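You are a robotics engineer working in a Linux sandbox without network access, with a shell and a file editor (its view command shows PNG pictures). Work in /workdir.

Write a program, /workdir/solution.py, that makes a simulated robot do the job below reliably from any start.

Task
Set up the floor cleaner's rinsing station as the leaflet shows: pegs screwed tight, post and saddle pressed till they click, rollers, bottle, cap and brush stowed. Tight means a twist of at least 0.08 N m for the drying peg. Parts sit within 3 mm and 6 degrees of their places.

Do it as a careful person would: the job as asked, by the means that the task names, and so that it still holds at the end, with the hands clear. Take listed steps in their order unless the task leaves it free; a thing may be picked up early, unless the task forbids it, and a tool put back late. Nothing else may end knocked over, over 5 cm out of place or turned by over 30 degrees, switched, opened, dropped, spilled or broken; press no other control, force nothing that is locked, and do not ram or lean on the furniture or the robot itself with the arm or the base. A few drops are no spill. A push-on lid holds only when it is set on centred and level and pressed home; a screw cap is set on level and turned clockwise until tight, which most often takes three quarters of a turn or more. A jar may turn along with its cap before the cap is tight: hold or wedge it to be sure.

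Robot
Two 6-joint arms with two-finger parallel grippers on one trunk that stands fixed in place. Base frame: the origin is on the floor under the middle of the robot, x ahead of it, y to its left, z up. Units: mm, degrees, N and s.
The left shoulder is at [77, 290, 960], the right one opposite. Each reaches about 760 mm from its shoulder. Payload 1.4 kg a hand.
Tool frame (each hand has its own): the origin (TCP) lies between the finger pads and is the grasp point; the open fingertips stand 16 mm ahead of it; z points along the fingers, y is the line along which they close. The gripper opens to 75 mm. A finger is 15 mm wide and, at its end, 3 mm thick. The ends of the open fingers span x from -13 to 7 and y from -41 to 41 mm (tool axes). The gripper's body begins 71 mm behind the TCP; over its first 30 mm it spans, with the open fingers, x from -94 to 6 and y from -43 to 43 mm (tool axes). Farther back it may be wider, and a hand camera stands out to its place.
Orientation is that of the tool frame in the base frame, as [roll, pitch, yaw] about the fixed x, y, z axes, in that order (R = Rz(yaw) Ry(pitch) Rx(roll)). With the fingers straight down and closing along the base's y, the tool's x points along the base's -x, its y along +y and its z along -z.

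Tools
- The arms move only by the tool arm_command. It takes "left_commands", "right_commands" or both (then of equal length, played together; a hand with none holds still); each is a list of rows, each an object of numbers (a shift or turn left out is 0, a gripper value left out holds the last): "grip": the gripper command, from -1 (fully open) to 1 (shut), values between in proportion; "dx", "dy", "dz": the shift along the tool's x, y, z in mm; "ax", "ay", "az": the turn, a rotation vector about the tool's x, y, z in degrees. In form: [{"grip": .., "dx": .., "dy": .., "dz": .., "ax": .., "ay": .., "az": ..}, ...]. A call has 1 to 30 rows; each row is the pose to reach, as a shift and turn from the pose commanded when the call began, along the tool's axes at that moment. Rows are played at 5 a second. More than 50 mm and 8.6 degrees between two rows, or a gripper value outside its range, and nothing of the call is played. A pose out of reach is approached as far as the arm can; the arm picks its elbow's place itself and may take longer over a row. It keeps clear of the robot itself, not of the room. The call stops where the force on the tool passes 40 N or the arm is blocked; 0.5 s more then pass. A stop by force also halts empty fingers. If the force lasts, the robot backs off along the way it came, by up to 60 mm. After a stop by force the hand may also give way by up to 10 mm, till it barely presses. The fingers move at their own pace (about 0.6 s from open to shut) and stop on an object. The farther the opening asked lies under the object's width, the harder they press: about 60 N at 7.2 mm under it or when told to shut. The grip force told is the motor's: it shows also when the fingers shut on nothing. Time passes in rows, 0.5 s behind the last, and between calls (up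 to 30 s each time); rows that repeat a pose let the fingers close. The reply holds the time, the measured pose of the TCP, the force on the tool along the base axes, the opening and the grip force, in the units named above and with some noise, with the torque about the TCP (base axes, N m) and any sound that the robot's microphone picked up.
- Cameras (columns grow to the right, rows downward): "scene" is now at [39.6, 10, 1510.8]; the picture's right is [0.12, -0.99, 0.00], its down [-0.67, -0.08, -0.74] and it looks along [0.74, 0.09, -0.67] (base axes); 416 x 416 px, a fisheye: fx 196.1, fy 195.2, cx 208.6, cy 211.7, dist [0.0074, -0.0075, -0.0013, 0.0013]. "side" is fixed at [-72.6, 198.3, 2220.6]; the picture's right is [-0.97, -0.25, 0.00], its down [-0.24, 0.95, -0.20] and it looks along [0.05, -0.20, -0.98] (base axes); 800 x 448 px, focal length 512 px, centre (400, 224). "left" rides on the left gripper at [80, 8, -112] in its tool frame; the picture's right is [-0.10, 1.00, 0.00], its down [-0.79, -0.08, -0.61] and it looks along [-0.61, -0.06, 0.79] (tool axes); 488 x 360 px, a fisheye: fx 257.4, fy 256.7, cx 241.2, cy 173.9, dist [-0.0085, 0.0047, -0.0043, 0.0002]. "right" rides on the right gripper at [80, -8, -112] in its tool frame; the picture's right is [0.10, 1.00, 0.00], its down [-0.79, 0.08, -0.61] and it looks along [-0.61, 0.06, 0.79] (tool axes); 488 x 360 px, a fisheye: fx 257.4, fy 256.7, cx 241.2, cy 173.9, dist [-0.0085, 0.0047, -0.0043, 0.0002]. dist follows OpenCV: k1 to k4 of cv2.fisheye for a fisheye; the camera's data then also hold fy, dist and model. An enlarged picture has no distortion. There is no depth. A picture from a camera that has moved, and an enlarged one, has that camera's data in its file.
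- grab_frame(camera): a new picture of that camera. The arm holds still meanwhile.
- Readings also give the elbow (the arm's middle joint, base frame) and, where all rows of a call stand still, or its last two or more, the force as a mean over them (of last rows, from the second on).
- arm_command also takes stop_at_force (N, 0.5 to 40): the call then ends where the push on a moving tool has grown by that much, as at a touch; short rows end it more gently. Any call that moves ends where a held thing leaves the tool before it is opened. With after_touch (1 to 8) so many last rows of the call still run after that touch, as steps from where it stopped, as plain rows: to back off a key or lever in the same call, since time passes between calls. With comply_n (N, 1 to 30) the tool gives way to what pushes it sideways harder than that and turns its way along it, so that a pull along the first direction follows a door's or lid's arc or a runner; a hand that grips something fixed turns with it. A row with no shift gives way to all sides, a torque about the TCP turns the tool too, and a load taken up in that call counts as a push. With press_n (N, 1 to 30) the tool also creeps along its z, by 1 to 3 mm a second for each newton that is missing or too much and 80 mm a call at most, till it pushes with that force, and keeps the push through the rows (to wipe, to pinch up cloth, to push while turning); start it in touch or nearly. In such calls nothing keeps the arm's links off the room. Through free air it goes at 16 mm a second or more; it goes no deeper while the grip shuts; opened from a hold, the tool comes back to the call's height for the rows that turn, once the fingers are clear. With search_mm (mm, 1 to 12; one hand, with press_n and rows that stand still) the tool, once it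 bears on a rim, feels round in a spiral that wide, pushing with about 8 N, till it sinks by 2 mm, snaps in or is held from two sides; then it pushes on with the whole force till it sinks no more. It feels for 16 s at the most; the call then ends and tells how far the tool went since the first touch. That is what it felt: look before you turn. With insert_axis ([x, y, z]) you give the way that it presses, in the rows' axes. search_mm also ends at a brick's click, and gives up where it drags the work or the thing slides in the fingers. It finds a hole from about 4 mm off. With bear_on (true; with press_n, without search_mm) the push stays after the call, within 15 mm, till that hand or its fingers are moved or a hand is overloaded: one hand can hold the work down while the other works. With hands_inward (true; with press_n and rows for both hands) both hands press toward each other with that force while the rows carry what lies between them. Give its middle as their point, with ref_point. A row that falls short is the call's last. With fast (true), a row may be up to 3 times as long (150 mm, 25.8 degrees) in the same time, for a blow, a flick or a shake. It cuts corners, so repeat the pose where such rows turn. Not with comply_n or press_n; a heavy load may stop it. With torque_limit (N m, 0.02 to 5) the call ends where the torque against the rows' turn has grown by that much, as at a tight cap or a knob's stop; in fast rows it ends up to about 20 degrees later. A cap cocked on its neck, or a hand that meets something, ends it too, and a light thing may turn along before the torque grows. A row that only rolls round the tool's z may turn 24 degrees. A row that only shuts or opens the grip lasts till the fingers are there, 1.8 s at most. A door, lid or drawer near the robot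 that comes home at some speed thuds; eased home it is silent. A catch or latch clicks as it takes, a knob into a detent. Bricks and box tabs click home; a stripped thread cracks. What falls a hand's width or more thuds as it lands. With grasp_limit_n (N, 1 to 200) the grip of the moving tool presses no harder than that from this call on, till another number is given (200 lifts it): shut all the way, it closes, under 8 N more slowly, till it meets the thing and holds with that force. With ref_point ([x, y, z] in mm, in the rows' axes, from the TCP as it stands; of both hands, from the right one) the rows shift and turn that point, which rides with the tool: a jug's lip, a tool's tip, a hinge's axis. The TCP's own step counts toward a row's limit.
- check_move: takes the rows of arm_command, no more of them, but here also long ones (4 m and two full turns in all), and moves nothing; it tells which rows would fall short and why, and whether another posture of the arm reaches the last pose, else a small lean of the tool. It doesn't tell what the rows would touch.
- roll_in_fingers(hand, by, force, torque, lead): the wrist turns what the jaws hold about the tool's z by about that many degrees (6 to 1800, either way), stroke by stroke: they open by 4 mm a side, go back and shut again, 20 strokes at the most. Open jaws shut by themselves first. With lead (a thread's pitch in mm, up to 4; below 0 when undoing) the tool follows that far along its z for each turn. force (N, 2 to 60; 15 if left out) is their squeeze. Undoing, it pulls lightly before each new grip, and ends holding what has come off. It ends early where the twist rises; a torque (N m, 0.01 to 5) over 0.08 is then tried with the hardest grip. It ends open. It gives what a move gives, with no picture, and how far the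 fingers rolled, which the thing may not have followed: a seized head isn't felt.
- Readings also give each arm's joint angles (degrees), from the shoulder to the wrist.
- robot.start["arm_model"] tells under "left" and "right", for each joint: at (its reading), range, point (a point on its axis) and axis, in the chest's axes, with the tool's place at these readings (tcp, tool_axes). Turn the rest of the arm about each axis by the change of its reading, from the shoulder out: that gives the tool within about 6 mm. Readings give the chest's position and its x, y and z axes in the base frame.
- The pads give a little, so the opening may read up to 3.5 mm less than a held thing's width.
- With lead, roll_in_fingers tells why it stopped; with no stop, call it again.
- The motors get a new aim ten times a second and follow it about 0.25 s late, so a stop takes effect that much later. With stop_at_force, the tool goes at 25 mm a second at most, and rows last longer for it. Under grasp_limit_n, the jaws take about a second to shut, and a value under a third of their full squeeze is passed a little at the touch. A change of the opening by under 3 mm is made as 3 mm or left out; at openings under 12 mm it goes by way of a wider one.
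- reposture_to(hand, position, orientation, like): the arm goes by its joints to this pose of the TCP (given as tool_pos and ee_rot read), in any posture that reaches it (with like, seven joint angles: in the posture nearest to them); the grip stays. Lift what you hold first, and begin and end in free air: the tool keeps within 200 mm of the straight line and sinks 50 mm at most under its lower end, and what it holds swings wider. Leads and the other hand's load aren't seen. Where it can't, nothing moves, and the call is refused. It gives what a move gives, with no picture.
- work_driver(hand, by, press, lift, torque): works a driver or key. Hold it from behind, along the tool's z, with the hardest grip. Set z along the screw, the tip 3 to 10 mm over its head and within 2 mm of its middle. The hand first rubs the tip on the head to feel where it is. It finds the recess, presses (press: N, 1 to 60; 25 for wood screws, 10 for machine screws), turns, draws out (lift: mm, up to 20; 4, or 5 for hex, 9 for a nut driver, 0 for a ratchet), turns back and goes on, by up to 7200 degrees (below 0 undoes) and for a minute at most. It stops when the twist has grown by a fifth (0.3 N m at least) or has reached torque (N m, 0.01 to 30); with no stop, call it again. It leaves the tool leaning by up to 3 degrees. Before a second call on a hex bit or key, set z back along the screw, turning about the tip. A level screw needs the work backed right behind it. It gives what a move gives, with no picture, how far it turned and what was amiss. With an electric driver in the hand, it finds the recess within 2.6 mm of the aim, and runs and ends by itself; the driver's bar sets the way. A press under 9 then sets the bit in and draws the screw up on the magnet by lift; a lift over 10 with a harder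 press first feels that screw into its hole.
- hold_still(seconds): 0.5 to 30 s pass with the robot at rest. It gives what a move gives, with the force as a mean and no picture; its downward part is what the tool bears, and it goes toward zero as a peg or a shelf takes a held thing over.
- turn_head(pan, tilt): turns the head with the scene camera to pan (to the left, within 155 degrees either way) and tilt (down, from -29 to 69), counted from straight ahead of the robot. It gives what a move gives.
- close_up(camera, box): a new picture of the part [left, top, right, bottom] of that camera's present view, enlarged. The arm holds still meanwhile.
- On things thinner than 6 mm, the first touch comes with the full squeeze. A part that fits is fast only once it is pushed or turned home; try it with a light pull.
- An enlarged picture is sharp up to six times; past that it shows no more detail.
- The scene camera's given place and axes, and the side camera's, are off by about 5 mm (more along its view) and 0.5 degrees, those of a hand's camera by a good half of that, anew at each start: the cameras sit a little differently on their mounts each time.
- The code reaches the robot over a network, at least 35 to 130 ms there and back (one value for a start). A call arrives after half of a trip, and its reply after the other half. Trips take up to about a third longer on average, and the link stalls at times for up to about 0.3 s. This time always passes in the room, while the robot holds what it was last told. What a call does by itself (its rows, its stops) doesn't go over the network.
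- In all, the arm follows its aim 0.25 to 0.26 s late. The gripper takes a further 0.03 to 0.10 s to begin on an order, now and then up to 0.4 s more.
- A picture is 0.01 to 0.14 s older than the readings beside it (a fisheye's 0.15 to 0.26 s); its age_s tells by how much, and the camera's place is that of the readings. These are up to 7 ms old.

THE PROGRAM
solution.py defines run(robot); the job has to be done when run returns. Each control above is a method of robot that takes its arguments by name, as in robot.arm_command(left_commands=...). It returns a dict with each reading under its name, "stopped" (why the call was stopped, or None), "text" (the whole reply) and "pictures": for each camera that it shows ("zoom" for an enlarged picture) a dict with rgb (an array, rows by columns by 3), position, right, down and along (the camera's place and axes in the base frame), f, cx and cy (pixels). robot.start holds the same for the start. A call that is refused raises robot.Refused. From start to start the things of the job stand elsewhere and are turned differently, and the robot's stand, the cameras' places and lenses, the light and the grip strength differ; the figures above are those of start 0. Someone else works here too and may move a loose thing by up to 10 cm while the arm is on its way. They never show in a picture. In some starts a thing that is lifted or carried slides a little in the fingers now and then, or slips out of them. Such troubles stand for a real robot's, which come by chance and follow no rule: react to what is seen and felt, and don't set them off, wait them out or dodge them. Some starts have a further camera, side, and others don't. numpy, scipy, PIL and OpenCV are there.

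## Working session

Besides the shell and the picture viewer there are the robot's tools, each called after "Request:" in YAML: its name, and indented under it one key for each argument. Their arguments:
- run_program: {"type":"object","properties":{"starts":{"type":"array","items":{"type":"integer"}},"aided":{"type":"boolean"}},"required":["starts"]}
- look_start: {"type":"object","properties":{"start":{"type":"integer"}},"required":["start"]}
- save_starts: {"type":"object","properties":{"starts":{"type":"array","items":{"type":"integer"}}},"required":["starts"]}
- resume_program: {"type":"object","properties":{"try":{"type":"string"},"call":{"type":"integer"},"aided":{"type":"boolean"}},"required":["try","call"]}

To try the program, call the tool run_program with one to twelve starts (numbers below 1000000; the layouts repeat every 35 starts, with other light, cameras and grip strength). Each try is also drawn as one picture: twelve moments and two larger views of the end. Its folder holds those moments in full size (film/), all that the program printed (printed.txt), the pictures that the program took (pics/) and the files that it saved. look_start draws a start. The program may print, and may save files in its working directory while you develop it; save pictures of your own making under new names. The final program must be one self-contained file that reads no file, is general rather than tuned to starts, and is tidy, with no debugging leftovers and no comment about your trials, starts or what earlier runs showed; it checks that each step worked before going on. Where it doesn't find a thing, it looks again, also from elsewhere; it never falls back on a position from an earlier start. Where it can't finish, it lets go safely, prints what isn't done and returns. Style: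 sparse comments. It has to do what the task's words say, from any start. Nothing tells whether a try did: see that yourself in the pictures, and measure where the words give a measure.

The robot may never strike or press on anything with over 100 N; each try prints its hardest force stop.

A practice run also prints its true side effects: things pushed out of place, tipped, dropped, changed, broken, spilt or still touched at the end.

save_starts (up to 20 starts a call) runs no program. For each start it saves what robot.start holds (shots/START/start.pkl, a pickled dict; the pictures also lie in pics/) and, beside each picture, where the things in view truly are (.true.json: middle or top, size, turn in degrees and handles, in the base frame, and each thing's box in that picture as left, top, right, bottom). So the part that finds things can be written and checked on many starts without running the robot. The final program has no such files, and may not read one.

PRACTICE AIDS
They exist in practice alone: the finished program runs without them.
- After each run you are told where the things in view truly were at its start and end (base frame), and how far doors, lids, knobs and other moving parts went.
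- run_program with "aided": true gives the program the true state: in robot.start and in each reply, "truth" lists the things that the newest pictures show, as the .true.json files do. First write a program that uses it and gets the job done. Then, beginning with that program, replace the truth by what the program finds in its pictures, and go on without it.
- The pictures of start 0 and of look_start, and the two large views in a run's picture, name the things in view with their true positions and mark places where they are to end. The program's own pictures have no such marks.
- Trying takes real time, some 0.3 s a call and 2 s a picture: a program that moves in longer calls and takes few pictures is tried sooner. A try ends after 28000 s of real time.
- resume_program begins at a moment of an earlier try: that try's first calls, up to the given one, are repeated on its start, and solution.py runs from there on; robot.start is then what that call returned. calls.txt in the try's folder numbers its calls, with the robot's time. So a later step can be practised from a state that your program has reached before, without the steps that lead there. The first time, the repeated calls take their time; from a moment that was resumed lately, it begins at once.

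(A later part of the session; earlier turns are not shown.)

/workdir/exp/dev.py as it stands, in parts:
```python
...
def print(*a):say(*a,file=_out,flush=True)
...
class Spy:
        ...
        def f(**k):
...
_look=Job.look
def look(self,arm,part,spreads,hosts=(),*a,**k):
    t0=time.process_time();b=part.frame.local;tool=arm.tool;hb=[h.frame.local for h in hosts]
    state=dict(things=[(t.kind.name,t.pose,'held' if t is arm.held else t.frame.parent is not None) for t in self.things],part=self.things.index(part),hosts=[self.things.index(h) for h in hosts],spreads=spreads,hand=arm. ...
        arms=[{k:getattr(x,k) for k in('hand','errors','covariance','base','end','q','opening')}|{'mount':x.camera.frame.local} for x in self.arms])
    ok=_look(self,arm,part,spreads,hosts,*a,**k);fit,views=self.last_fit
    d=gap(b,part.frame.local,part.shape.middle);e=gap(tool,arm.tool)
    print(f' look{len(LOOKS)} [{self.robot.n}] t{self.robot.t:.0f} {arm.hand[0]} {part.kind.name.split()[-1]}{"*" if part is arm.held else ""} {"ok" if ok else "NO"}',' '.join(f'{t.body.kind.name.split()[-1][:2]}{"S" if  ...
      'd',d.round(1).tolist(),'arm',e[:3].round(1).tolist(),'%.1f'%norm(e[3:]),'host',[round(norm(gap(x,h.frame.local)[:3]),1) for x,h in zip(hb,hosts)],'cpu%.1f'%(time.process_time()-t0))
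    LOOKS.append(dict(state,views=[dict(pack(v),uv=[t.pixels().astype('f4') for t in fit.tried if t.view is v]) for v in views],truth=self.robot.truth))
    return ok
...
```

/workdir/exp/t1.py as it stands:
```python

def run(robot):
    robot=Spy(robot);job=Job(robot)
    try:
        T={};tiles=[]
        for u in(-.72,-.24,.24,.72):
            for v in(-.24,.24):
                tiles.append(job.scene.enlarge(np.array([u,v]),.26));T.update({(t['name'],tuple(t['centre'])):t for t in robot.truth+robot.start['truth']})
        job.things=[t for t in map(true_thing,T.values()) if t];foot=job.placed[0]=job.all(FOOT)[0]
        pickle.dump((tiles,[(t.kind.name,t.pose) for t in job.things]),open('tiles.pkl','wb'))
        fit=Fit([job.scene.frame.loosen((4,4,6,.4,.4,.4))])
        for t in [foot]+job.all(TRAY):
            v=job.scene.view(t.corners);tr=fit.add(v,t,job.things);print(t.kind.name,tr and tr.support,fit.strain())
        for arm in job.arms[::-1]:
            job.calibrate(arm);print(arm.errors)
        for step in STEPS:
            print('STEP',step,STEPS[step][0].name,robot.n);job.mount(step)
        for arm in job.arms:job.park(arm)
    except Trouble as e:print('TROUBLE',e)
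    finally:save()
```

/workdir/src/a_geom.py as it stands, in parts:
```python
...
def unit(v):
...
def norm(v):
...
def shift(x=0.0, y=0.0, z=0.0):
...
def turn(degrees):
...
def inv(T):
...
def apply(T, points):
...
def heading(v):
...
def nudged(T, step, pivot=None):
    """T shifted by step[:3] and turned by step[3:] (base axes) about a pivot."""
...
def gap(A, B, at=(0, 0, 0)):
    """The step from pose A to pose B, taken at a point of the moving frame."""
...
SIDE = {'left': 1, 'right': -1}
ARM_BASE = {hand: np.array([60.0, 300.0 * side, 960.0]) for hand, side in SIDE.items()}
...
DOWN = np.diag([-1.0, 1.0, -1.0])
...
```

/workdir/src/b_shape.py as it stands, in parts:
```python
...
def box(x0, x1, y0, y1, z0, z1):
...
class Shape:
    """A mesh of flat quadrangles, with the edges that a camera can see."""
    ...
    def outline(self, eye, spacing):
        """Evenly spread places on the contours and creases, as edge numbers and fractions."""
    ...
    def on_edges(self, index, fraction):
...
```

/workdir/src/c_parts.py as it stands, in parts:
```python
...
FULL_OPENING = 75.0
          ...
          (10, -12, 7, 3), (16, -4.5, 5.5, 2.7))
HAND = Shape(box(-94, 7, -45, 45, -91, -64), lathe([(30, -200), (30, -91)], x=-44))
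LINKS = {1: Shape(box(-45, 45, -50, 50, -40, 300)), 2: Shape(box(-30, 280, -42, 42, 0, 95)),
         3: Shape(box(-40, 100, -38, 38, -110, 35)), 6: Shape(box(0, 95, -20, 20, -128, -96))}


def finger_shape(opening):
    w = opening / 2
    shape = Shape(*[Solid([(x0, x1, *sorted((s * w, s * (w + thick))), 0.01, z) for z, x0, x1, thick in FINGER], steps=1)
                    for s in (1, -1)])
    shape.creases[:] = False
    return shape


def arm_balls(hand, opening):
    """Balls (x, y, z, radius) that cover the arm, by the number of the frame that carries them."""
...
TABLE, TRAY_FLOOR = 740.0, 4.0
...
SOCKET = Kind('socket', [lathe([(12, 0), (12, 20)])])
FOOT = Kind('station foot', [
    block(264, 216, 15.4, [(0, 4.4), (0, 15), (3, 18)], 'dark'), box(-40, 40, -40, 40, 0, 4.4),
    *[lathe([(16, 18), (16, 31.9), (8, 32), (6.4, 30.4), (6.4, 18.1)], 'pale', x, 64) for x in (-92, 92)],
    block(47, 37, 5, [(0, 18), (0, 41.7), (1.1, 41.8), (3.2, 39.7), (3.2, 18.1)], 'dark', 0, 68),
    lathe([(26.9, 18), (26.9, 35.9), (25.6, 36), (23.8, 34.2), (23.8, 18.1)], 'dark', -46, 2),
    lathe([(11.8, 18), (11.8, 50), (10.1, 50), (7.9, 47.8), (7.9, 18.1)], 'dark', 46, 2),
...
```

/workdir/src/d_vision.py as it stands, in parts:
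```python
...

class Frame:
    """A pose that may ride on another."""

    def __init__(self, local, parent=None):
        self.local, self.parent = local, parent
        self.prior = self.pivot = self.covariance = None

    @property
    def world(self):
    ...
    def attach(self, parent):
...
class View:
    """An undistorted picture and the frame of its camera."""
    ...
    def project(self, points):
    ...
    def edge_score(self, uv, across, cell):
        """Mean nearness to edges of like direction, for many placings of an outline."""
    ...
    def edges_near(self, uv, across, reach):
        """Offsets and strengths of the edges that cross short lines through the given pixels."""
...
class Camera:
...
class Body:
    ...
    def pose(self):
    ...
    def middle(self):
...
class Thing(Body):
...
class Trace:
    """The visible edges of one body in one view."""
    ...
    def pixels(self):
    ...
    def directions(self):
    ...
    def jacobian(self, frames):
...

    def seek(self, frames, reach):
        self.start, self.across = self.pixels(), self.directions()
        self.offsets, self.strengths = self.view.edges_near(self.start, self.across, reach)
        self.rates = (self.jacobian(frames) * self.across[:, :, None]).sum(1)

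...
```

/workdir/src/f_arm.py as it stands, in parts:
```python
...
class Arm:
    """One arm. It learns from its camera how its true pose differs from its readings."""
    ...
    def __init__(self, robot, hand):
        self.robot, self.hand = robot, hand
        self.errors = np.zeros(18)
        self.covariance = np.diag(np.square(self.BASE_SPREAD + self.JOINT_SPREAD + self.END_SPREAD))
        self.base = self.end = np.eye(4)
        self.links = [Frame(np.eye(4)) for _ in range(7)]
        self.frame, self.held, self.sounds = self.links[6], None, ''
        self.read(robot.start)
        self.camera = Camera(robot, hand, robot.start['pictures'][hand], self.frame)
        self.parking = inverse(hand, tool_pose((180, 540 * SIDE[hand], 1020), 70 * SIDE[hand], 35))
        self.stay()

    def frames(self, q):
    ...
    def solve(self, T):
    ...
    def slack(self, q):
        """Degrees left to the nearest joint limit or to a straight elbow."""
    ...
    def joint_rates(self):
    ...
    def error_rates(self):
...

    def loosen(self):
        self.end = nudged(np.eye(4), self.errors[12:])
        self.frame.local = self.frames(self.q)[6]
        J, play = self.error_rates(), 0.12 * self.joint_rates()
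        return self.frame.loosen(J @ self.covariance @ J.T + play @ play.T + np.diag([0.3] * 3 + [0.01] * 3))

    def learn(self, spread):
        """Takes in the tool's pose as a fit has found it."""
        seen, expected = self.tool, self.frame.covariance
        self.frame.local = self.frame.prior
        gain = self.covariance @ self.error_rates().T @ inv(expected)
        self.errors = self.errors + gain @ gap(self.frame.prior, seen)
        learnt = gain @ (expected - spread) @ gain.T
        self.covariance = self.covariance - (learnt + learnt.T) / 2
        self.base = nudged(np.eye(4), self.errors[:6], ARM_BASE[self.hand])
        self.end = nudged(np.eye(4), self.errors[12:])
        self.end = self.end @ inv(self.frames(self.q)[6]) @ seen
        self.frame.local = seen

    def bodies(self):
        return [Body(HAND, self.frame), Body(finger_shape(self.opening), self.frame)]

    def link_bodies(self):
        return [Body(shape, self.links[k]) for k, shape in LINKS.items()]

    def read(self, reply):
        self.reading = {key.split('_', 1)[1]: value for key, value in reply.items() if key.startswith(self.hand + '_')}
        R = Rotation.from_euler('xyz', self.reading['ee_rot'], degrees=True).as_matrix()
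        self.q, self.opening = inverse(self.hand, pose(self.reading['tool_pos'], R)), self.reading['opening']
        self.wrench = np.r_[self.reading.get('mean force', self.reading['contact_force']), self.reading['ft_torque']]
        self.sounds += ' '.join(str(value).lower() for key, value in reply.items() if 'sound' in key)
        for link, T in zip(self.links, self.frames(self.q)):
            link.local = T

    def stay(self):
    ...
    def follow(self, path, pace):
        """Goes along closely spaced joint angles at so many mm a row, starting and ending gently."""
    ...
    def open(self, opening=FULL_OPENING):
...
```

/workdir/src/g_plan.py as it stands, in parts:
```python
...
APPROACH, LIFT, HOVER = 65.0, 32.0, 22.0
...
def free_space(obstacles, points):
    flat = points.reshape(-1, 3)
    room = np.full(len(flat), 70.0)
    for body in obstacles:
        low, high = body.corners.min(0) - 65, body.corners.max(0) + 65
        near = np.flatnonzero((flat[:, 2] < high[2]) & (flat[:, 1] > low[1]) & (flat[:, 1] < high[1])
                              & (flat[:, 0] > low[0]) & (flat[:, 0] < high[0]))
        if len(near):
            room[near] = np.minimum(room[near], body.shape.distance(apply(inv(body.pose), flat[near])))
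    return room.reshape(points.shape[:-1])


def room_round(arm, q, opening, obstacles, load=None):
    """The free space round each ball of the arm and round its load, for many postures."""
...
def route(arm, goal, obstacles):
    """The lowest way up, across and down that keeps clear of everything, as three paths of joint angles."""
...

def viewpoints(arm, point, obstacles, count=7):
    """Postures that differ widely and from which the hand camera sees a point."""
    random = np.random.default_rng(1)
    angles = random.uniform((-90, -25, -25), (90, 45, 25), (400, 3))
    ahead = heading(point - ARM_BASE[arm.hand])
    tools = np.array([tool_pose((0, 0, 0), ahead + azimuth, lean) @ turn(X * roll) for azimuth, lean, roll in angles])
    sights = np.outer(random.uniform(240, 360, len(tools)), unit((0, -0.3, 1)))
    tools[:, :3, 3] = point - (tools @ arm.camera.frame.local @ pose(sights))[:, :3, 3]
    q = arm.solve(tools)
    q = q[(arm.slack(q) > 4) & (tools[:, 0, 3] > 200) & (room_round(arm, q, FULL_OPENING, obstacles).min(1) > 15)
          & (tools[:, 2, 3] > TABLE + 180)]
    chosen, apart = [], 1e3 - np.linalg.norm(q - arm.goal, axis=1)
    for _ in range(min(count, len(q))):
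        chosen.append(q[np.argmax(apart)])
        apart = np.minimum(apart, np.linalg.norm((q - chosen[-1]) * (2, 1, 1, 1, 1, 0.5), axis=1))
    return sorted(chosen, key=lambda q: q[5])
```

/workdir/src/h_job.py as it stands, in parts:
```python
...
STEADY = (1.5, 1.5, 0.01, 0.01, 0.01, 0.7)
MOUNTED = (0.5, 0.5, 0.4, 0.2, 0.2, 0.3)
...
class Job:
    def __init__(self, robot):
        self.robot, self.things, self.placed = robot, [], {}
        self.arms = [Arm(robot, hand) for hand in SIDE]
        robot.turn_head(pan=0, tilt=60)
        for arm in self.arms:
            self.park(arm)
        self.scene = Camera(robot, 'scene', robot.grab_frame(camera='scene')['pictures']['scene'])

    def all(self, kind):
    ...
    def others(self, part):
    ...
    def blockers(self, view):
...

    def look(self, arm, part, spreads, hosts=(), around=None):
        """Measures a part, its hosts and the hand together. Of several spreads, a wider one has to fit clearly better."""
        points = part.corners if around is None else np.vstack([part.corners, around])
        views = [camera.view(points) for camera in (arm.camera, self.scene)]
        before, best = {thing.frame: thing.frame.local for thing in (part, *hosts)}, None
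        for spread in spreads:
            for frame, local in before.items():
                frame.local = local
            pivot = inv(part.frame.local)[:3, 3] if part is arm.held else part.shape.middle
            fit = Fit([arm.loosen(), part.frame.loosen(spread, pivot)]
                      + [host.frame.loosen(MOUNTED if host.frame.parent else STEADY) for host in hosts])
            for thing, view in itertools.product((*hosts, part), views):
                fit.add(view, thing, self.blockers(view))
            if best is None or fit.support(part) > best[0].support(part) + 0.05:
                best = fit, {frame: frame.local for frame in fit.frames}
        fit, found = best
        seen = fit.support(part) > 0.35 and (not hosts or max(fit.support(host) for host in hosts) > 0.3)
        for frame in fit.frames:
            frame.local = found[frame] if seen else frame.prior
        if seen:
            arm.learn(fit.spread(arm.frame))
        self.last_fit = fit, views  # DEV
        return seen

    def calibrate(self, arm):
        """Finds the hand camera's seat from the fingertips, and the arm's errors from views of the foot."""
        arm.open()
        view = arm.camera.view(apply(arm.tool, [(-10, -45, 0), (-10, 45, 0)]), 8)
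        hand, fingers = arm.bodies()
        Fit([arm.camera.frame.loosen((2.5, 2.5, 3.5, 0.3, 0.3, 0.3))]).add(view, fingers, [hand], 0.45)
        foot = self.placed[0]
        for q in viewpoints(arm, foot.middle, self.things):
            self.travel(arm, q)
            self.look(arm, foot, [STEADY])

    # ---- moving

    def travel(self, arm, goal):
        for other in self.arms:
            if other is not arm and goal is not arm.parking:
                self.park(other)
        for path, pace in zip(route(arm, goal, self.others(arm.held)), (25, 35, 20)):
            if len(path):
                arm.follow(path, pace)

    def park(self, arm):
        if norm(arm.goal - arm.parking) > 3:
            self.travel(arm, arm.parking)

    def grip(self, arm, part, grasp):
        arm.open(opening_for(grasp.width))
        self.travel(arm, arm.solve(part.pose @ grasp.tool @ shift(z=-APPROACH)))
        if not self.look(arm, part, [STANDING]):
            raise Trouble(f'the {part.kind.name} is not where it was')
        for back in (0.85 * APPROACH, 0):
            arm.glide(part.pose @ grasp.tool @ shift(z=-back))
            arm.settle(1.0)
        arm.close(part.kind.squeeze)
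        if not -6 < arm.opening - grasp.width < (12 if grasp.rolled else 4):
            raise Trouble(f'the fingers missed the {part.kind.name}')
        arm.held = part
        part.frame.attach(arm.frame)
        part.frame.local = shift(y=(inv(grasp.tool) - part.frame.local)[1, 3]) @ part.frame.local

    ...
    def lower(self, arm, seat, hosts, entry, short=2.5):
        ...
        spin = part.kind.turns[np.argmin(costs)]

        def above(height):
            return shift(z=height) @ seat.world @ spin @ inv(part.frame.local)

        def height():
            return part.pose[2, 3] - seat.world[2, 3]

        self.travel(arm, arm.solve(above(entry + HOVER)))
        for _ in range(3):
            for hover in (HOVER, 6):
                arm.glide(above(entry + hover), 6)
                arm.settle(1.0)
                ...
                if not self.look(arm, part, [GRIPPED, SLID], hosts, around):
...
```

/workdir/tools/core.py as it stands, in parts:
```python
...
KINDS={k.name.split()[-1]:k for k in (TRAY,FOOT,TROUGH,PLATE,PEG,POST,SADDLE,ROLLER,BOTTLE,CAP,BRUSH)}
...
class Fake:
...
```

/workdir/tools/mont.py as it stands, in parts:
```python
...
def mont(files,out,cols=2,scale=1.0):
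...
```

View /workdir/v/a.png

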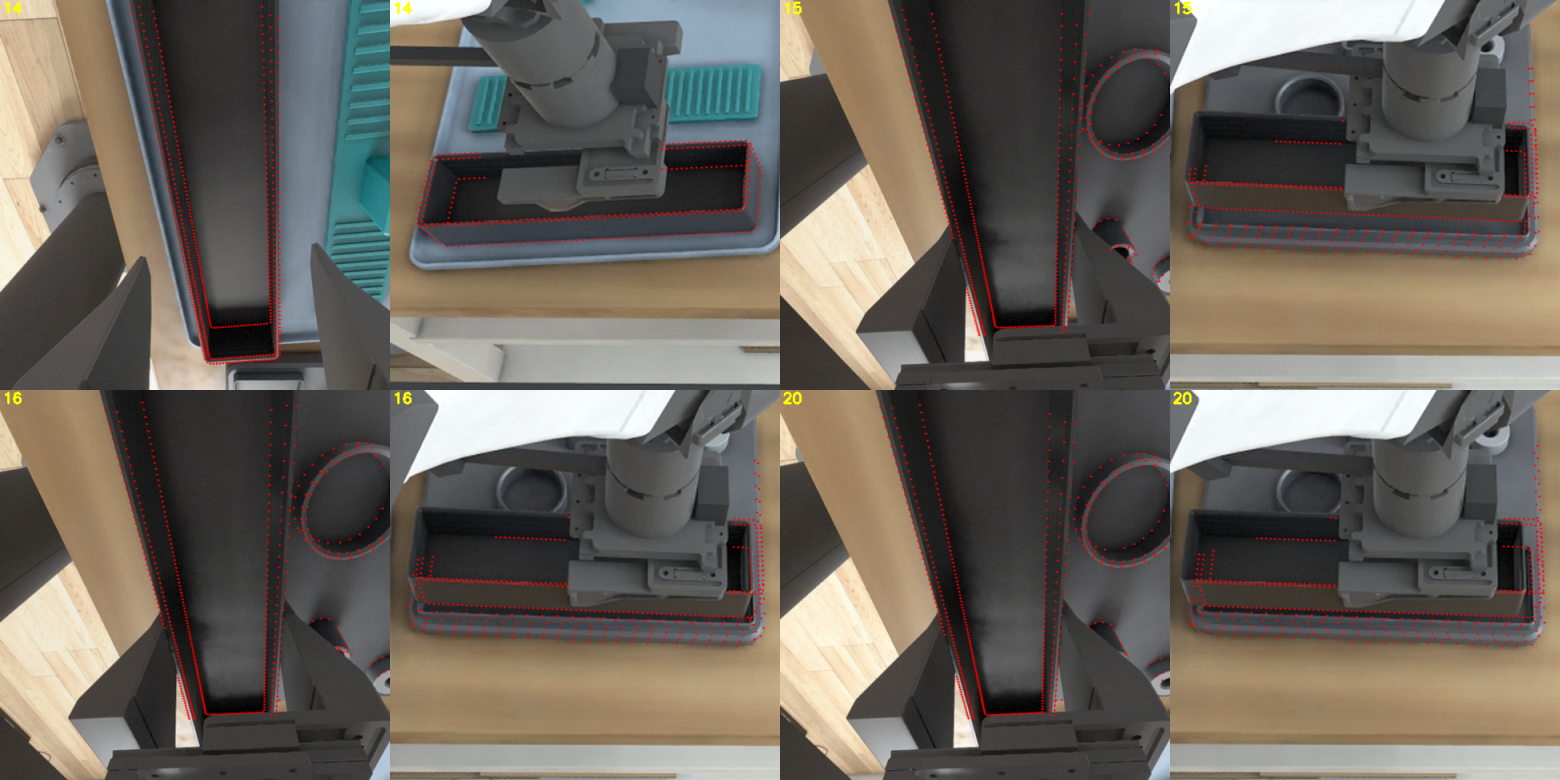

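```bash
cd /workdir; python3 - <<'E'
s=open('src/d_vision.py').read()
a=s.index("    def seek(self");
s=s[:a]+'''    def seek(self, frames):
        """For each point: how it moves across its edge, the edges found along that line, and its weight."""
        across, J = self.directions(), self.jacobian(frames)
        tolerance = np.hypot(0.6, 0.2 * self.scale)[:, None]
        offsets, strengths = self.view.edges_near(self.pixels(), across, REACH)
        cells = np.clip(np.rint(offsets / tolerance * FINE).astype(int) + REACH * FINE, 0, 2 * REACH * FINE)
        edges = np.zeros((len(cells), 2 * REACH * FINE + 1), np.float32)
        np.add.at(edges, (np.nonzero(strengths)[0], cells[strengths > 0]), strengths[strengths > 0])
        edges[:, [0, -1]] = 0
        return (J * across[:, :, None]).sum(1) / tolerance, edges, np.full(len(cells), min(0.25, 50 / len(cells)))


class Fit:
    """Moves frames until the outlines of bodies lie on the edges in the views."""

    def __init__(self, frames):
        self.frames, self.traces = list(frames), []
        self.stiffness = np.zeros((6 * len(self.frames),) * 2)
        for k, frame in enumerate(self.frames):
            self.stiffness[6 * k:6 * k + 6, 6 * k:6 * k + 6] = inv(frame.covariance)
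        self.information, self.random = self.stiffness, np.random.default_rng(0)

    def strain(self):
        return np.concatenate([gap(f.prior, f.local, f.pivot) for f in self.frames])

    def step(self, values):
        for frame, v in zip(self.frames, values.reshape(-1, 6)):
            frame.local = nudged(frame.local, v, apply(frame.local, frame.pivot))

    def spread(self, frame):
        k = 6 * self.frames.index(frame)
        return inv(self.information)[k:k + 6, k:k + 6]

    def support(self, body):
        """The share of a body's outline that lies on edges, over all the views that should show it."""
        traces = [(trace.support, len(trace.points) ** 0.5) for trace in self.traces if trace.body is body]
        return sum(s * n for s, n in traces) / max(sum(n for _, n in traces), 1)

    def root(self, doubt):
        """Turns unit noise into likely steps, with what was seen so far trusted that many times less."""
        return inv(np.linalg.cholesky(self.stiffness + (self.information - self.stiffness) / doubt)).T

    def search(self, traces):
        """A coarse, annealed random search over all that is still uncertain."""
        root, outlines = self.root(10), []
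        for trace in traces:
            few = slice(None, None, max(1, len(trace.points) * len(traces) // 240))
            outlines.append((trace.view, trace.pixels()[few].astype(np.float32), trace.directions()[few],
                             (trace.jacobian(self.frames)[few].reshape(-1, len(root)) @ root).astype(np.float32)))
        moves = np.vstack([outline[3] for outline in outlines])
        sizes, modes = np.linalg.svd(moves * math.sqrt(2 / len(moves)), full_matrices=False)[1:]
        if sizes[0] < 2:
            return
        sizes, modes = sizes[sizes > 1], modes[sizes > 1]
        tries = self.random.normal(size=(int(np.clip(120 * sizes[0], 500, 4000)), len(sizes))) * 1.2
        for cell in [c for c in (16, 8, 8, 4, 4) if c < sizes[0] * 0.8] + [2, 2]:
            tries[-1] = 0
            steps = (tries @ modes).astype(np.float32)
            score = sum(view.edge_score(uv + (steps @ J.T).reshape(len(steps), -1, 2), across, cell) * len(J)
                        for view, uv, across, J in outlines) / len(moves)
            best = tries[np.argsort(0.003 * (tries ** 2).sum(1) - score)[:40]]
            jitter = self.random.normal(size=(600, len(sizes))) * np.minimum(0.5, 0.5 * cell / sizes)
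            tries = np.vstack([best, np.tile(best, (15, 1)) + jitter])
        self.step(root @ modes.T @ best[0])

    def settle(self, doubts=()):
        """Slides the outlines on to the edges, from where they are and from scattered starts, and keeps the best."""
        rates, edges, weights = (np.concatenate(v) for v in zip(*(trace.seek(self.frames) for trace in self.traces)))
        n, strain, rates = rates.shape[1], self.strain(), rates.astype(np.float32)
        products = (rates[:, :, None].astype(float) * rates[:, None]).reshape(len(rates), -1)
        steps = np.vstack([np.zeros(n), -strain] + [self.random.normal(size=(8, n)) @ self.root(d).T for d in doubts])
        places = np.linspace(-REACH, REACH, edges.shape[1], dtype=np.float32)
        for blur, rounds in ((2.2, 3), (1.5, 2), (1.0, 4)):
            bell = np.exp(-0.5 * (places[np.abs(places) < 3.5 * blur] / blur) ** 2)[None]
            mass, moment = (cv2.filter2D(v, -1, bell, borderType=cv2.BORDER_CONSTANT) for v in (edges, edges * places))
            for k in range(rounds + (blur == 1)):
                offsets = np.clip(steps.astype(np.float32) @ rates.T, -REACH, REACH)
                cells = np.rint((offsets + REACH) * FINE).astype(int) + len(places) * np.arange(len(rates))
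                near = mass.take(cells)
                if k < rounds:
                    share = weights / (near + 0.15)
                    H = self.stiffness + ((share * near) @ products).reshape(-1, n, n)
                    g = (share * (moment.take(cells) - near * offsets)) @ rates - (steps + strain) @ self.stiffness
                    steps = steps + 1.3 * np.linalg.solve(H, g[..., None])[..., 0]
        costs = 0.5 * ((steps + strain) @ self.stiffness * (steps + strain)).sum(1) - np.log1p(near / 0.15) @ weights
        best = np.argmin(costs)
        self.step(steps[best])
        self.information = H[best]
        ends = np.cumsum([len(trace.points) for trace in self.traces])
        for trace, found in zip(self.traces, np.split(near[best], ends)):
            trace.support = float((found / (found + 0.15)).mean())

    def add(self, body, sights):
        """Takes in a body as seen in several views, each given with the bodies that may hide it."""
        traces = [trace for view, blockers in sights if len((trace := Trace(view, body, blockers)).points) > 25]
        if traces:
            self.search(traces)
        for trace in traces:
            trace.draw()
        self.traces += [trace for trace in traces if len(trace.points) > 25]
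        if self.traces:
            self.settle((30, 200, 1500))
        return self.support(body)
'''
s=s.replace("class Frame:","REACH, FINE = 16, 4  # how far edges are sought from an outline, and the cells per pixel of that search\n\n\nclass Frame:")
open('src/d_vision.py','w').write(s)
s=open('src/c_parts.py').read().replace("box(-94, 7, -45, 45, -91, -64)","box(-95, 8, -45, 45, -91, -56)").replace("box(0, 95, -20, 20, -128, -96)","box(0, 70, -10, 10, -118, -102), box(64, 98, -22, 22, -129, -95)");open('src/c_parts.py','w').write(s)
s=open('src/h_job.py').read()
s=s.replace("""            for thing, view in itertools.product((*hosts, part), views):
                fit.add(view, thing, self.blockers(view))
""","""            for thing in (*hosts, part):
                fit.add(thing, [(view, self.blockers(view)) for view in views])
""").replace(".add(view, fingers, [hand], 0.45)",".add(fingers, [(view, [hand])])")
open('src/h_job.py','w').write(s)
E
cat > tools/replay.py <<'E'
from core import *
BY={k.name:k for k in list(KINDS.values())+[SOCKET]}
def load(run):return pickle.load(open(f'/workdir/runs/{run}/looks.pkl','rb'))
def pic(v):return dict(v,rgb=cv2.imdecode(v['jpg'],1)[...,::-1])
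def rebuild(L):
    job=Job.__new__(Job);R=Fake(0);job.robot=R;job.arms=[Arm(R,h) for h in SIDE]
    for a,d in zip(job.arms,L['arms']):
        for k,v in d.items():setattr(a,k,v)
        a.camera.frame.local=d['mount']
        for l,T in zip(a.links,a.frames(a.q)):l.local=T
    arm=[a for a in job.arms if a.hand==L['hand']][0]
    job.things=[Thing(BY[n],T) for n,T,_ in L['things']];foot=job.all(FOOT)[0];job.placed={0:foot}
    for t,(n,T,st) in zip(job.things,L['things']):
        if st=='held':arm.held=t;t.frame.attach(arm.frame)
        elif st:t.frame.attach(foot.frame)
    job.scene=Camera(R,'scene',R.start['pictures']['scene']);job.scene.frame.local=L['views'][1]['cam']
    for c,v in zip((arm.camera,job.scene,[a for a in job.arms if a is not arm][0].camera),L['views']):c.view=lambda *a,V=View(pic(v),c.frame):V
    return job,arm,job.things[L['part']],[job.things[k] for k in L['hosts']]
def true_of(L,t):
    c=[x for x in map(true_thing,L['truth']) if x and x.kind is t.kind]
    return min(c,key=lambda x:norm(x.middle-t.middle)) if c else None
def draw(fit,views,size=700):
    ims=[]
    for v in views:
        s=size/v.rgb.shape[1];im=cv2.resize((255*(v.rgb[...,::-1]/255.)**.6).astype('u1'),None,fx=s,fy=s,interpolation=cv2.INTER_CUBIC)
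        for t in fit.traces:
            if t.view is v:
                for u in (t.pixels()+.5)*s-.5:cv2.circle(im,tuple(int(c) for c in np.clip(u,-99,1999)*16),10,(0,0,255) if t.body is fit.traces[-1].body else(0,255,0),-1,cv2.LINE_AA,4)
        ims.append(im)
    return ims
if __name__=='__main__':
    LL=load(sys.argv[1]);ims=[]
    for k in map(int,sys.argv[2:]):
        L=LL[k];job,arm,part,hosts=rebuild(L);tr=true_of(L,part);b=part.middle;t0=time.time()
        ok=job.look(arm,part,L['spreads'],hosts);fit,views=job.last_fit
        print(k,part.kind.name,ok,[round(t.support,2) for t in fit.traces],'was',b-tr.middle,'now',part.middle-tr.middle,'%.1fs'%(time.time()-t0))
        ims+=draw(fit,views)
    mont(ims[-len(views):],'/workdir/v/a.png',len(views))
E
python3 tools/replay.py 011_start0 0 7 14 15 16 17 18 19 20
```

```text
0 station foot True [0.62, 0.64] was [0. 0. 0.] now [-0.25 -0.49 -0.  ] 0.1s
7 station foot True [0.57, 0.66] was [-0.25 -0.45  0.  ] now [-0.29 -0.39 -0.  ] 0.1s
14 rinsing trough True [0.46, 0.56] was [0. 0. 0.] now [ 0.95 -0.98 -0.45] 0.1s
15 rinsing trough True [0.59, 0.62, 0.59, 0.59] was [-0.35 -3.46 -0.21] now [ 0.3  -1.52 -0.61] 0.3s
16 rinsing trough True [0.63, 0.61, 0.57, 0.6] was [-0.07 -2.82 -0.53] now [ 0.06 -1.69  0.13] 0.3s
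17 rinsing trough True [0.62, 0.62, 0.58, 0.56] was [-1.36 -7.44  0.3 ] now [-0.21 -7.6   0.49] 0.3s
18 rinsing trough True [0.65, 0.61, 0.56, 0.57] was [-0.08 -7.91  0.98] now [-0.77 -6.24 -0.92] 0.3s
19 rinsing trough True [0.64, 0.63, 0.57, 0.54] was [-0.23 -8.26 -1.06] now [ 0.13 -8.6  -1.08] 0.3s
20 rinsing trough True [0.66, 0.6, 0.55, 0.57] was [ 0.8  -7.8  -0.78] now [ -0.09 -11.52  -0.71] 0.3s
```

View /workdir/v/a.png

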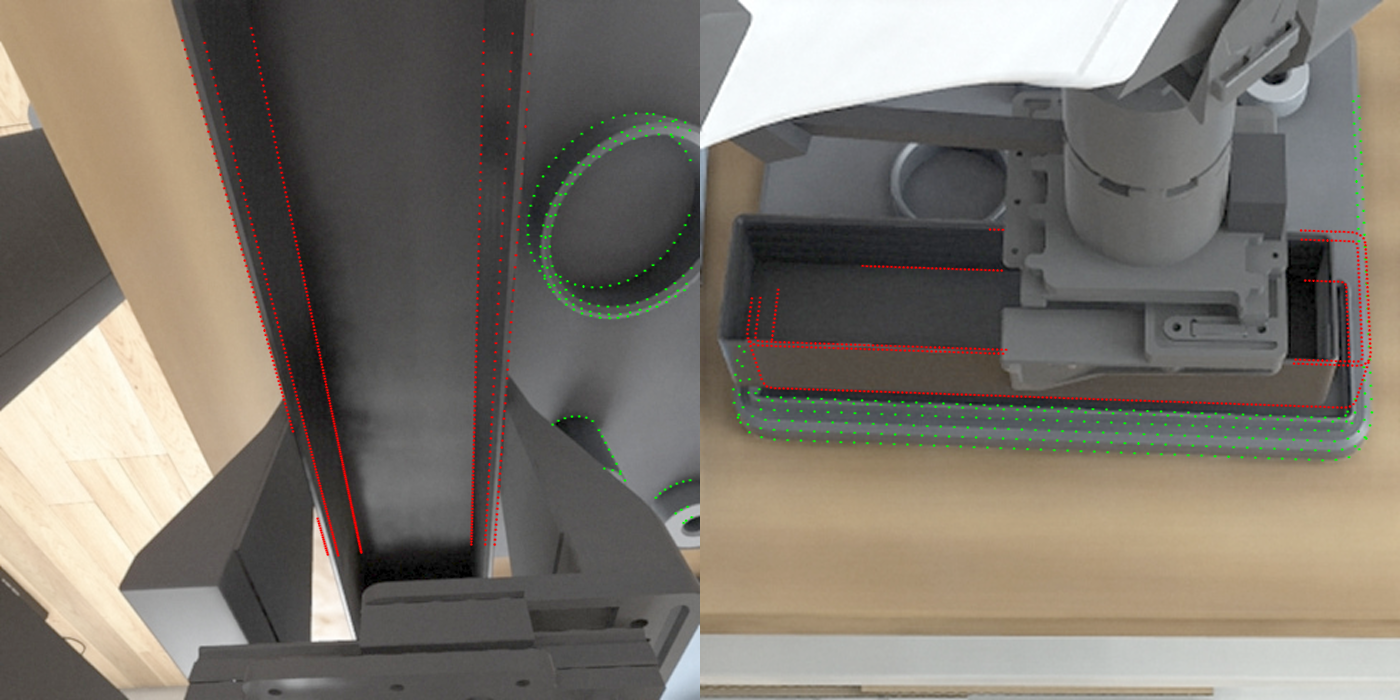

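```bash
cd /workdir; cat > /tmp/a.py <<'E'
import sys;sys.path.insert(0,'/workdir/tools')
from replay import *
LL=load('011_start0');ims=[]
for k in (1,4,9,12,14,20):
    job,arm,part,hosts=rebuild(LL[k]);v=job.scene.view();im=cv2.copyMakeBorder(v.rgb[...,::-1],40,40,40,40,0)
    for b,c in zip(arm.link_bodies()+arm.bodies(),[(255,0,0),(0,255,0),(0,0,255),(255,255,0),(0,255,255),(255,0,255)]):
        p=b.shape.on_edges(*b.shape.outline(apply(inv(b.pose),v.frame.world[:3,3]),2))[0]
        for u in v.project(apply(b.pose,p))+40:cv2.circle(im,tuple(int(x) for x in np.clip(u,-9,999)),1,c,-1)
    ims.append(im)
mont(ims,'/workdir/v/a.png',3,.9)
E
python3 /tmp/a.py
```

```text
(no output)
```

View /workdir/v/a.png

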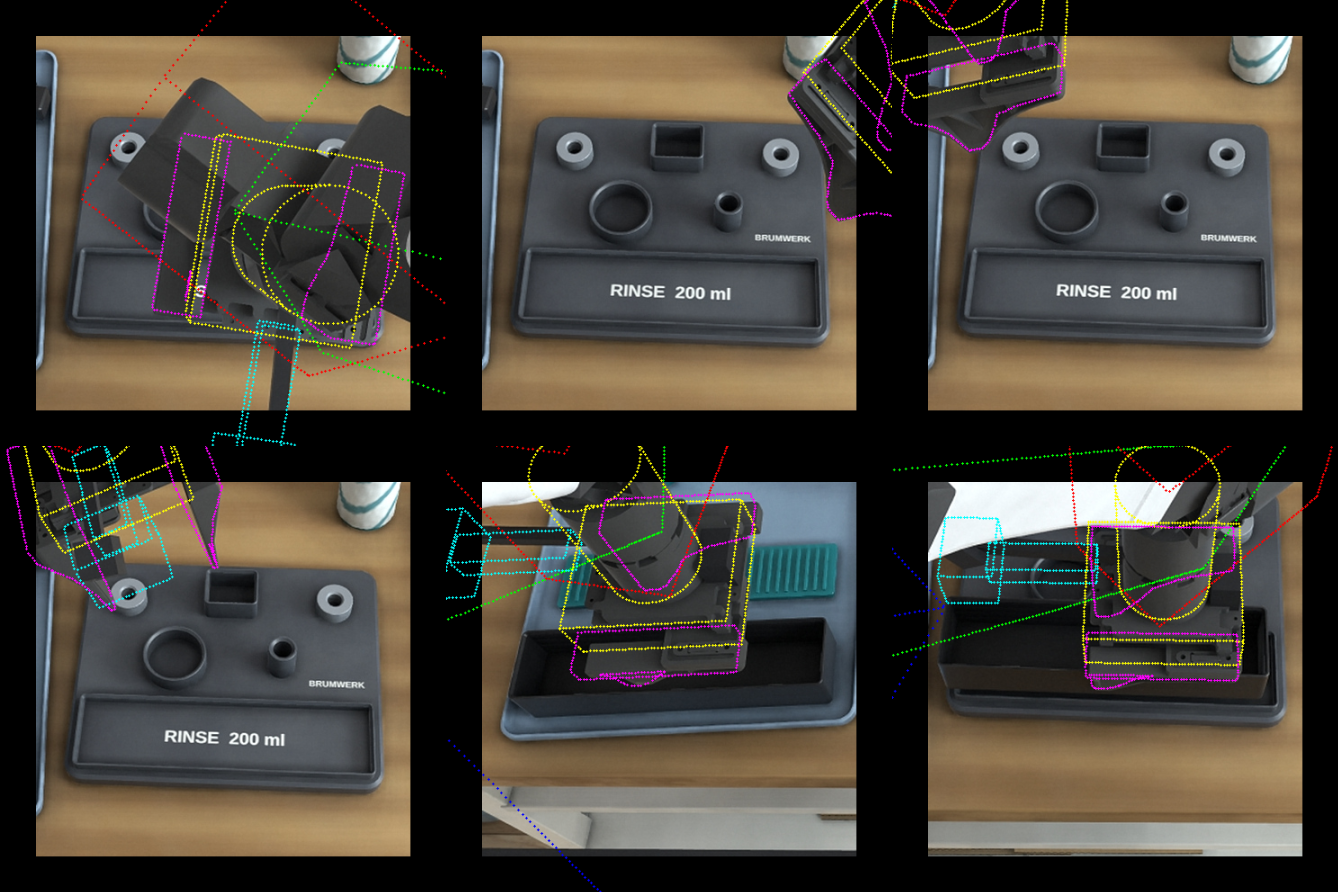

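```bash
cd /workdir; cat > tools/ed.py <<'E'
def ed(f,*pairs):
    f='/workdir/'+f;s=open(f).read()
    for a,b in zip(pairs[::2],pairs[1::2]):
        if isinstance(a,tuple):
            i=s.index(a[0]);j=s.index(a[1],i+1) if a[1] else len(s);s=s[:i]+b+s[j:]
        else:
            assert s.count(a)==1,(s.count(a),a);s=s.replace(a,b)
    open(f,'w').write(s)
E
PYTHONPATH=tools python3 - <<'E'
from ed import ed
ed('src/c_parts.py',('LINKS = {','\n\ndef finger_shape'),'''LINKS = {1: Shape(box(-25, 25, -30, 30, -40, 300)),
         2: Shape(box(-30, 60, -33, 33, -30, 80), box(60, 215, -20, 20, 40, 80), box(215, 275, -33, 33, 33, 87)),
         3: Shape(box(0, 70, -33, 33, -47, 20), box(35, 95, -27, 27, -101, -47)),
         6: Shape(box(0, 70, -8, 8, -117, -103), box(65, 97, -20, 20, -128, -96))}
''')
ed('src/d_vision.py',"        self.information = H[best]\n","        self.information, self.cost = H[best], costs[best]\n",
 "self.information, self.random = self.stiffness, np","self.information, self.cost, self.random = self.stiffness, 0.0, np")
ed('src/f_arm.py',('    def loosen(self):','    def bodies'),'''    def loosen(self):
        play = 0.12 * self.joint_rates()
        spread = play @ play.T + np.diag([0.3] * 3 + [0.01] * 3)
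        if norm(self.q - self.studied) > 8:
            self.end = nudged(np.eye(4), self.errors[12:])
            self.place_links()
            spread += self.error_rates() @ self.covariance @ self.error_rates().T
        return self.frame.loosen(spread)

    def learn(self, spread):
        """Takes in the tool's pose as a fit has found it."""
        seen, expected = self.tool, self.frame.covariance
        if norm(self.q - self.studied) > 8:
            self.place_links()
            gain = self.covariance @ self.error_rates().T @ inv(expected)
            learnt = gain @ (expected - spread) @ gain.T
            self.errors = self.errors + gain @ gap(self.tool, seen)
            self.covariance = self.covariance - (learnt + learnt.T) / 2
            self.base = nudged(np.eye(4), self.errors[:6], ARM_BASE[self.hand])
            self.end, self.studied = nudged(np.eye(4), self.errors[12:]), self.q
        self.end = self.end @ inv(self.frames(self.q)[6]) @ seen
        self.place_links()

    def place_links(self):
        for link, T in zip(self.links, self.frames(self.q)):
            link.local = T

''',"""if 'sound' in key)
        for link, T in zip(self.links, self.frames(self.q)):
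            link.local = T
""","""if 'sound' in key)
        self.place_links()
""","self.errors = np.zeros(18)","self.errors, self.studied = np.zeros(18), np.zeros(6)","self.parking = inverse","self.parking = self.lookout = inverse")
ed('src/g_plan.py',('def viewpoints(',None),'''def viewpoints(arm, point, obstacles, near, far):
    """Many free postures from which the hand camera sees a point."""
    random = np.random.default_rng(1)
    azimuth, lean, roll, distance = random.uniform((-90, -25, -25, near), (90, 50, 25, far), (3000, 4)).T[..., None]
    azimuth += heading(point - ARM_BASE[arm.hand])
    tools = turn(Z * azimuth) @ turn(Y * -lean) @ pose(R=DOWN) @ turn(X * roll)
    tools[:, :3, 3] = point - (tools @ arm.camera.frame.local @ pose(distance * unit((0, -0.3, 1))))[:, :3, 3]
    q = arm.solve(tools)
    q = q[(arm.slack(q) > 4) & (tools[:, 0, 3] > 200) & (tools[:, 2, 3] > TABLE + 180)]
    return q[room_round(arm, q, FULL_OPENING, obstacles).min(1) > 25]


def varied(postures, count):
    chosen, apart = [], np.full(len(postures), np.inf)
    for _ in range(min(count, len(postures))):
        chosen.append(postures[np.argmax(apart)])
        apart = np.minimum(apart, np.linalg.norm((postures - chosen[-1]) * (2, 1, 1, 1, 1, 0.5), axis=1))
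    return sorted(chosen, key=lambda q: q[5])


def lookout(arm, point, obstacles):
    """A posture well aside from which the idle arm watches the other one work."""
    q = viewpoints(arm, point, obstacles, 400, 560)
    tools = arm.frames(q)[6]
    aside = (SIDE[arm.hand] * (apply(tools, arm_balls(arm.hand, FULL_OPENING)[6][:, :3]) - point)[..., 1]).min(1)
    merit = np.minimum(aside, 270) - 0.2 * np.abs(tools[:, 0, 3] - point[0]) - 0.2 * np.abs(tools[:, 2, 3] - 1000)
    return q[np.argmax(merit)] if len(q) and aside[np.argmax(merit)] > 230 else arm.parking
''')
ed('src/h_job.py',('    def look(','    def calibrate'),'''    def look(self, arm, part, spreads, hosts=(), around=None):
        """Measures a part, its hosts and the hands together. Of several spreads, a wider one has to fit clearly better."""
        points = part.corners if around is None else np.vstack([part.corners, around])
        watchers = [other for other in self.arms
                    if other is not arm and self.placed[0] in hosts and norm(other.goal - other.parking) > 3]
        views = [camera.view(points) for camera in (arm.camera, self.scene, *(other.camera for other in watchers))]
        best = None
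        for spread in spreads:
            pivot = inv(part.frame.local)[:3, 3] if part is arm.held else part.shape.middle
            fit = Fit([part.frame.loosen(spread, pivot)] + [each.loosen() for each in (arm, *watchers)]
                      + [host.frame.loosen(MOUNTED if host.frame.parent else STEADY) for host in hosts])
            for thing in (*hosts, part):
                fit.add(thing, [(view, self.blockers(view)) for view in views])
            if best is None or fit.cost < best[0].cost - 8:
                best = fit, {frame: frame.local for frame in fit.frames}
            for frame in fit.frames:
                frame.local = frame.prior
        fit, found = best
        self.last_fit = fit, views  # DEV
        if fit.support(part) < 0.35 or hosts and max(fit.support(host) for host in hosts) < 0.3:
            return False
        for frame, local in found.items():
            frame.local = local
        for each in (arm, *watchers):
            each.learn(fit.spread(each.frame))
        return True

''',"""        for q in viewpoints(arm, foot.middle, self.things):
            self.travel(arm, q)
            self.look(arm, foot, [STEADY])
""","""        for q in varied(viewpoints(arm, foot.middle, self.things, 240, 360), 7):
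            self.travel(arm, q)
            self.look(arm, foot, [STEADY])
        arm.lookout = lookout(arm, foot.middle + Z * 50, self.things)
        self.travel(arm, arm.parking)
""",('    def travel(','    def grip('),'''    def travel(self, arm, goal):
        other, = (each for each in self.arms if each is not arm)
        if norm(arm.goal - goal) > 0.5:
            obstacles = self.others(arm.held) + other.bodies() + other.link_bodies()
            for path, pace in zip(route(arm, goal, obstacles), (25, 35, 20)):
                if len(path):
                    arm.follow(path, pace)

    def park(self):
        for arm in self.arms:
            self.travel(arm, arm.parking)

    def reach(self, arm, T):
        """Takes one hand to a pose, and the other to its lookout or out of the way."""
        other, = (each for each in self.arms if each is not arm)
        here, there = (SIDE[other.hand] * (p[1, 3] - self.placed[0].middle[1]) > 125 for p in (arm.tool, T))
        self.travel(other, other.parking if here or there else other.lookout)
        self.travel(arm, arm.solve(T))
        self.travel(other, other.parking if there else other.lookout)

''',"""        for arm in self.arms:
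            self.park(arm)
""","        self.park()\n","self.travel(arm, arm.solve(part.pose @ grasp.tool @ shift(z=-APPROACH)))","self.reach(arm, part.pose @ grasp.tool @ shift(z=-APPROACH))",
"self.travel(arm, arm.solve(above(entry + HOVER)))","self.reach(arm, above(entry + HOVER))")
ed('exp/dev.py',"for t in fit.tried),","for t in fit.traces),","for t in fit.tried if","for t in fit.traces if","'q','opening')","'q','opening','studied','goal')",'''else "H"}''','''else "H" if t.view.frame is arm.camera.frame else "W"}''')
ed('exp/t1.py',"tr=fit.add(v,t,job.things);print(t.kind.name,tr and tr.support,fit.strain())","print(t.kind.name,fit.add(t,[(v,job.things)]),fit.strain())","for arm in job.arms:job.park(arm)","job.park()")
E
tools/build.sh exp/dev.py exp/t1.py
```

```text
(no output)
```

Request:
run_program:
  starts: [0]
  aided: true

```text
start 0: the program ran to its end; ended at 85 s after 86 calls; force stops 0; side effects: station trough is still touched; picture: runs/012_start0/film.png
truly, at the start (base frame, mm): station foot middle [422.0, 8.0, 765.0], turned -92.0 degrees; rinsing trough middle [326.0, 301.0, 765.0], turned -87.0 degrees; scrubbing plate middle [418.0, 306.0, 770.0], turned -87.0 degrees; long roller middle [608.0, -124.0, 809.0], turned 88.0 degrees; long roller middle [555.0, -391.0, 813.0], turned -5.0 degrees; small floor wash bottle middle [448.0, -286.0, 803.0], turned -128.0 degrees; measuring cap middle [356.0, -356.0, 755.0], turned 143.0 degrees; cleaning brush middle [468.0, -365.0, 811.0], turned -90.0 degrees; parking post middle [555.0, 241.0, 759.0], turned -9.0 degrees; parking saddle middle [530.0, 374.0, 760.0], turned 40.0 degrees; drying peg middle [362.0, -224.0, 790.0], turned -90.0 degrees; drying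 peg middle [362.0, -290.0, 790.0], turned -90.0 degrees; parts tray middle [444.0, 308.0, 746.0], turned -87.0 degrees; parts tray middle [467.0, -315.0, 752.0], turned -90.0 degrees
truly, at the end (base frame, mm): station foot middle [422.0, 8.0, 765.0], turned -92.0 degrees; rinsing trough middle [355.0, 16.0, 786.0], turned -92.0 degrees; scrubbing plate middle [418.0, 306.0, 770.0], turned -87.0 degrees; long roller middle [608.0, -124.0, 809.0], turned 88.0 degrees; long roller middle [555.0, -391.0, 813.0], turned -5.0 degrees; small floor wash bottle middle [448.0, -286.0, 803.0], turned -128.0 degrees; measuring cap middle [356.0, -356.0, 755.0], turned 143.0 degrees; cleaning brush middle [468.0, -365.0, 811.0], turned -90.0 degrees; parking post middle [555.0, 241.0, 759.0], turned -9.0 degrees; parking saddle middle [530.0, 374.0, 760.0], turned 40.0 degrees; drying peg middle [362.0, -224.0, 790.0], turned -90.0 degrees; drying peg middle [362.0, -290.0, 790.0], turned -90.0 degrees; parts tray middle [444.0, 308.0, 746.0], turned -87.0 degrees; parts tray middle [467.0, -315.0, 752.0], turned -90.0 degrees; leaflet middle [787.0, 1.0, 873.0], turned -95.0 degrees
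```

```bash
cd /workdir; cut -c1-170 runs/012_start0/dev.txt | sed -n '/STEP 1/,$p' | head -70
```

```text
STEP 1 rinsing trough 21
 look0 [25] t19 l trough ok trH60 trS56 d [0.9, -1.1, -0.4, -0.4, -0.2, -0.2] arm [7.6, 3.4, 1.6] 4.1 host [] cpu0.1
 look1 [43] t39 l trough* ok foH62 foS54 trH57 trS58 d [-0.3, -0.4, 1.7, 1.9, -0.0, 0.4] arm [-5.1, -5.8, -2.4] 1.9 host [0.2] cpu0.3
 look2 [47] t41 l trough* ok foH62 foS58 trH58 trS56 d [-0.3, 0.1, -0.2, 0.2, 0.1, -0.0] arm [-1.1, -0.1, 1.1] 0.2 host [0.1] cpu0.3
   level 0 height 7.7 [ 0.29  0.85  7.71 -0.05 -0.27  0.01] [ 3.   -3.    0.4   0.18  0.12  0.01]
   wiggled, height 6.2
 look3 [57] t54 l trough* ok foH65 foS59 trH59 trS58 d [-0.6, 0.0, -0.1, -0.5, 1.3, -0.4] arm [0.7, 0.7, -1.2] 0.1 host [0.3] cpu0.3
 look4 [62] t57 l trough* ok foH61 foS57 trH59 trS57 d [0.6, 0.1, -0.1, 0.1, 0.2, 0.0] arm [-0.9, -0.8, 0.8] 0.2 host [0.2] cpu0.3
   level 0 height 7.9 [ 1.03 -0.9   7.9  -0.12 -0.16  0.09] [-0.1   0.4   1.8   0.16  0.08 -0.02]
   wiggled, height 4.6
 look5 [72] t70 l trough* ok foH62 foS58 trH59 trS59 d [-0.7, -0.0, -0.1, -0.7, 1.3, -0.3] arm [0.7, 0.9, -0.7] 0.2 host [0.3] cpu0.3
 look6 [79] t75 l trough* ok foH61 foS60 trH59 trS55 d [-0.3, 0.1, 0.1, -0.1, 0.2, 0.0] arm [-0.6, -0.5, 0.3] 0.1 host [0.2] cpu0.3
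   level 0 height 7.6 [ 0.68 -0.92  7.59 -0.07  0.01 -0.11] [0.   0.3  1.3  0.18 0.04 0.02]
   wiggled, height 5.6
TROUBLE the rinsing trough does not go in
```

```bash
cd /workdir; sed -i 's/np.full(len(flat), 70.0)/np.full(len(flat), 80.0)/; s/min(0) - 65, body.corners.max(0) + 65/min(0) - 75, body.corners.max(0) + 75/' src/g_plan.py; python3 tools/replay.py 012_start0 0 1 2 4 6 2
```

```text
0 rinsing trough True [0.52, 0.56] was [0. 0. 0.] now [ 0.97 -1.06 -0.4 ] 0.1s
1 rinsing trough True [0.6, 0.55, 0.57, 0.62] was [4.7  1.91 2.98] now [-0.39 -0.85 -0.75] 0.3s
2 rinsing trough True [0.61, 0.57, 0.57, 0.55] was [ 0.82 -4.77 -2.61] now [-0.15 -5.11 -1.22] 0.3s
4 rinsing trough True [0.6, 0.56, 0.57, 0.56] was [ 0.64 -4.14 -2.02] now [-0.18 -4.36 -1.13] 0.3s
6 rinsing trough True [0.62, 0.59, 0.59, 0.63] was [ 0.56 -5.13 -1.54] now [ 0.24 -0.72 -1.27] 0.3s
2 rinsing trough True [0.61, 0.57, 0.57, 0.55] was [ 0.82 -4.77 -2.61] now [-0.15 -5.11 -1.22] 0.3s
```

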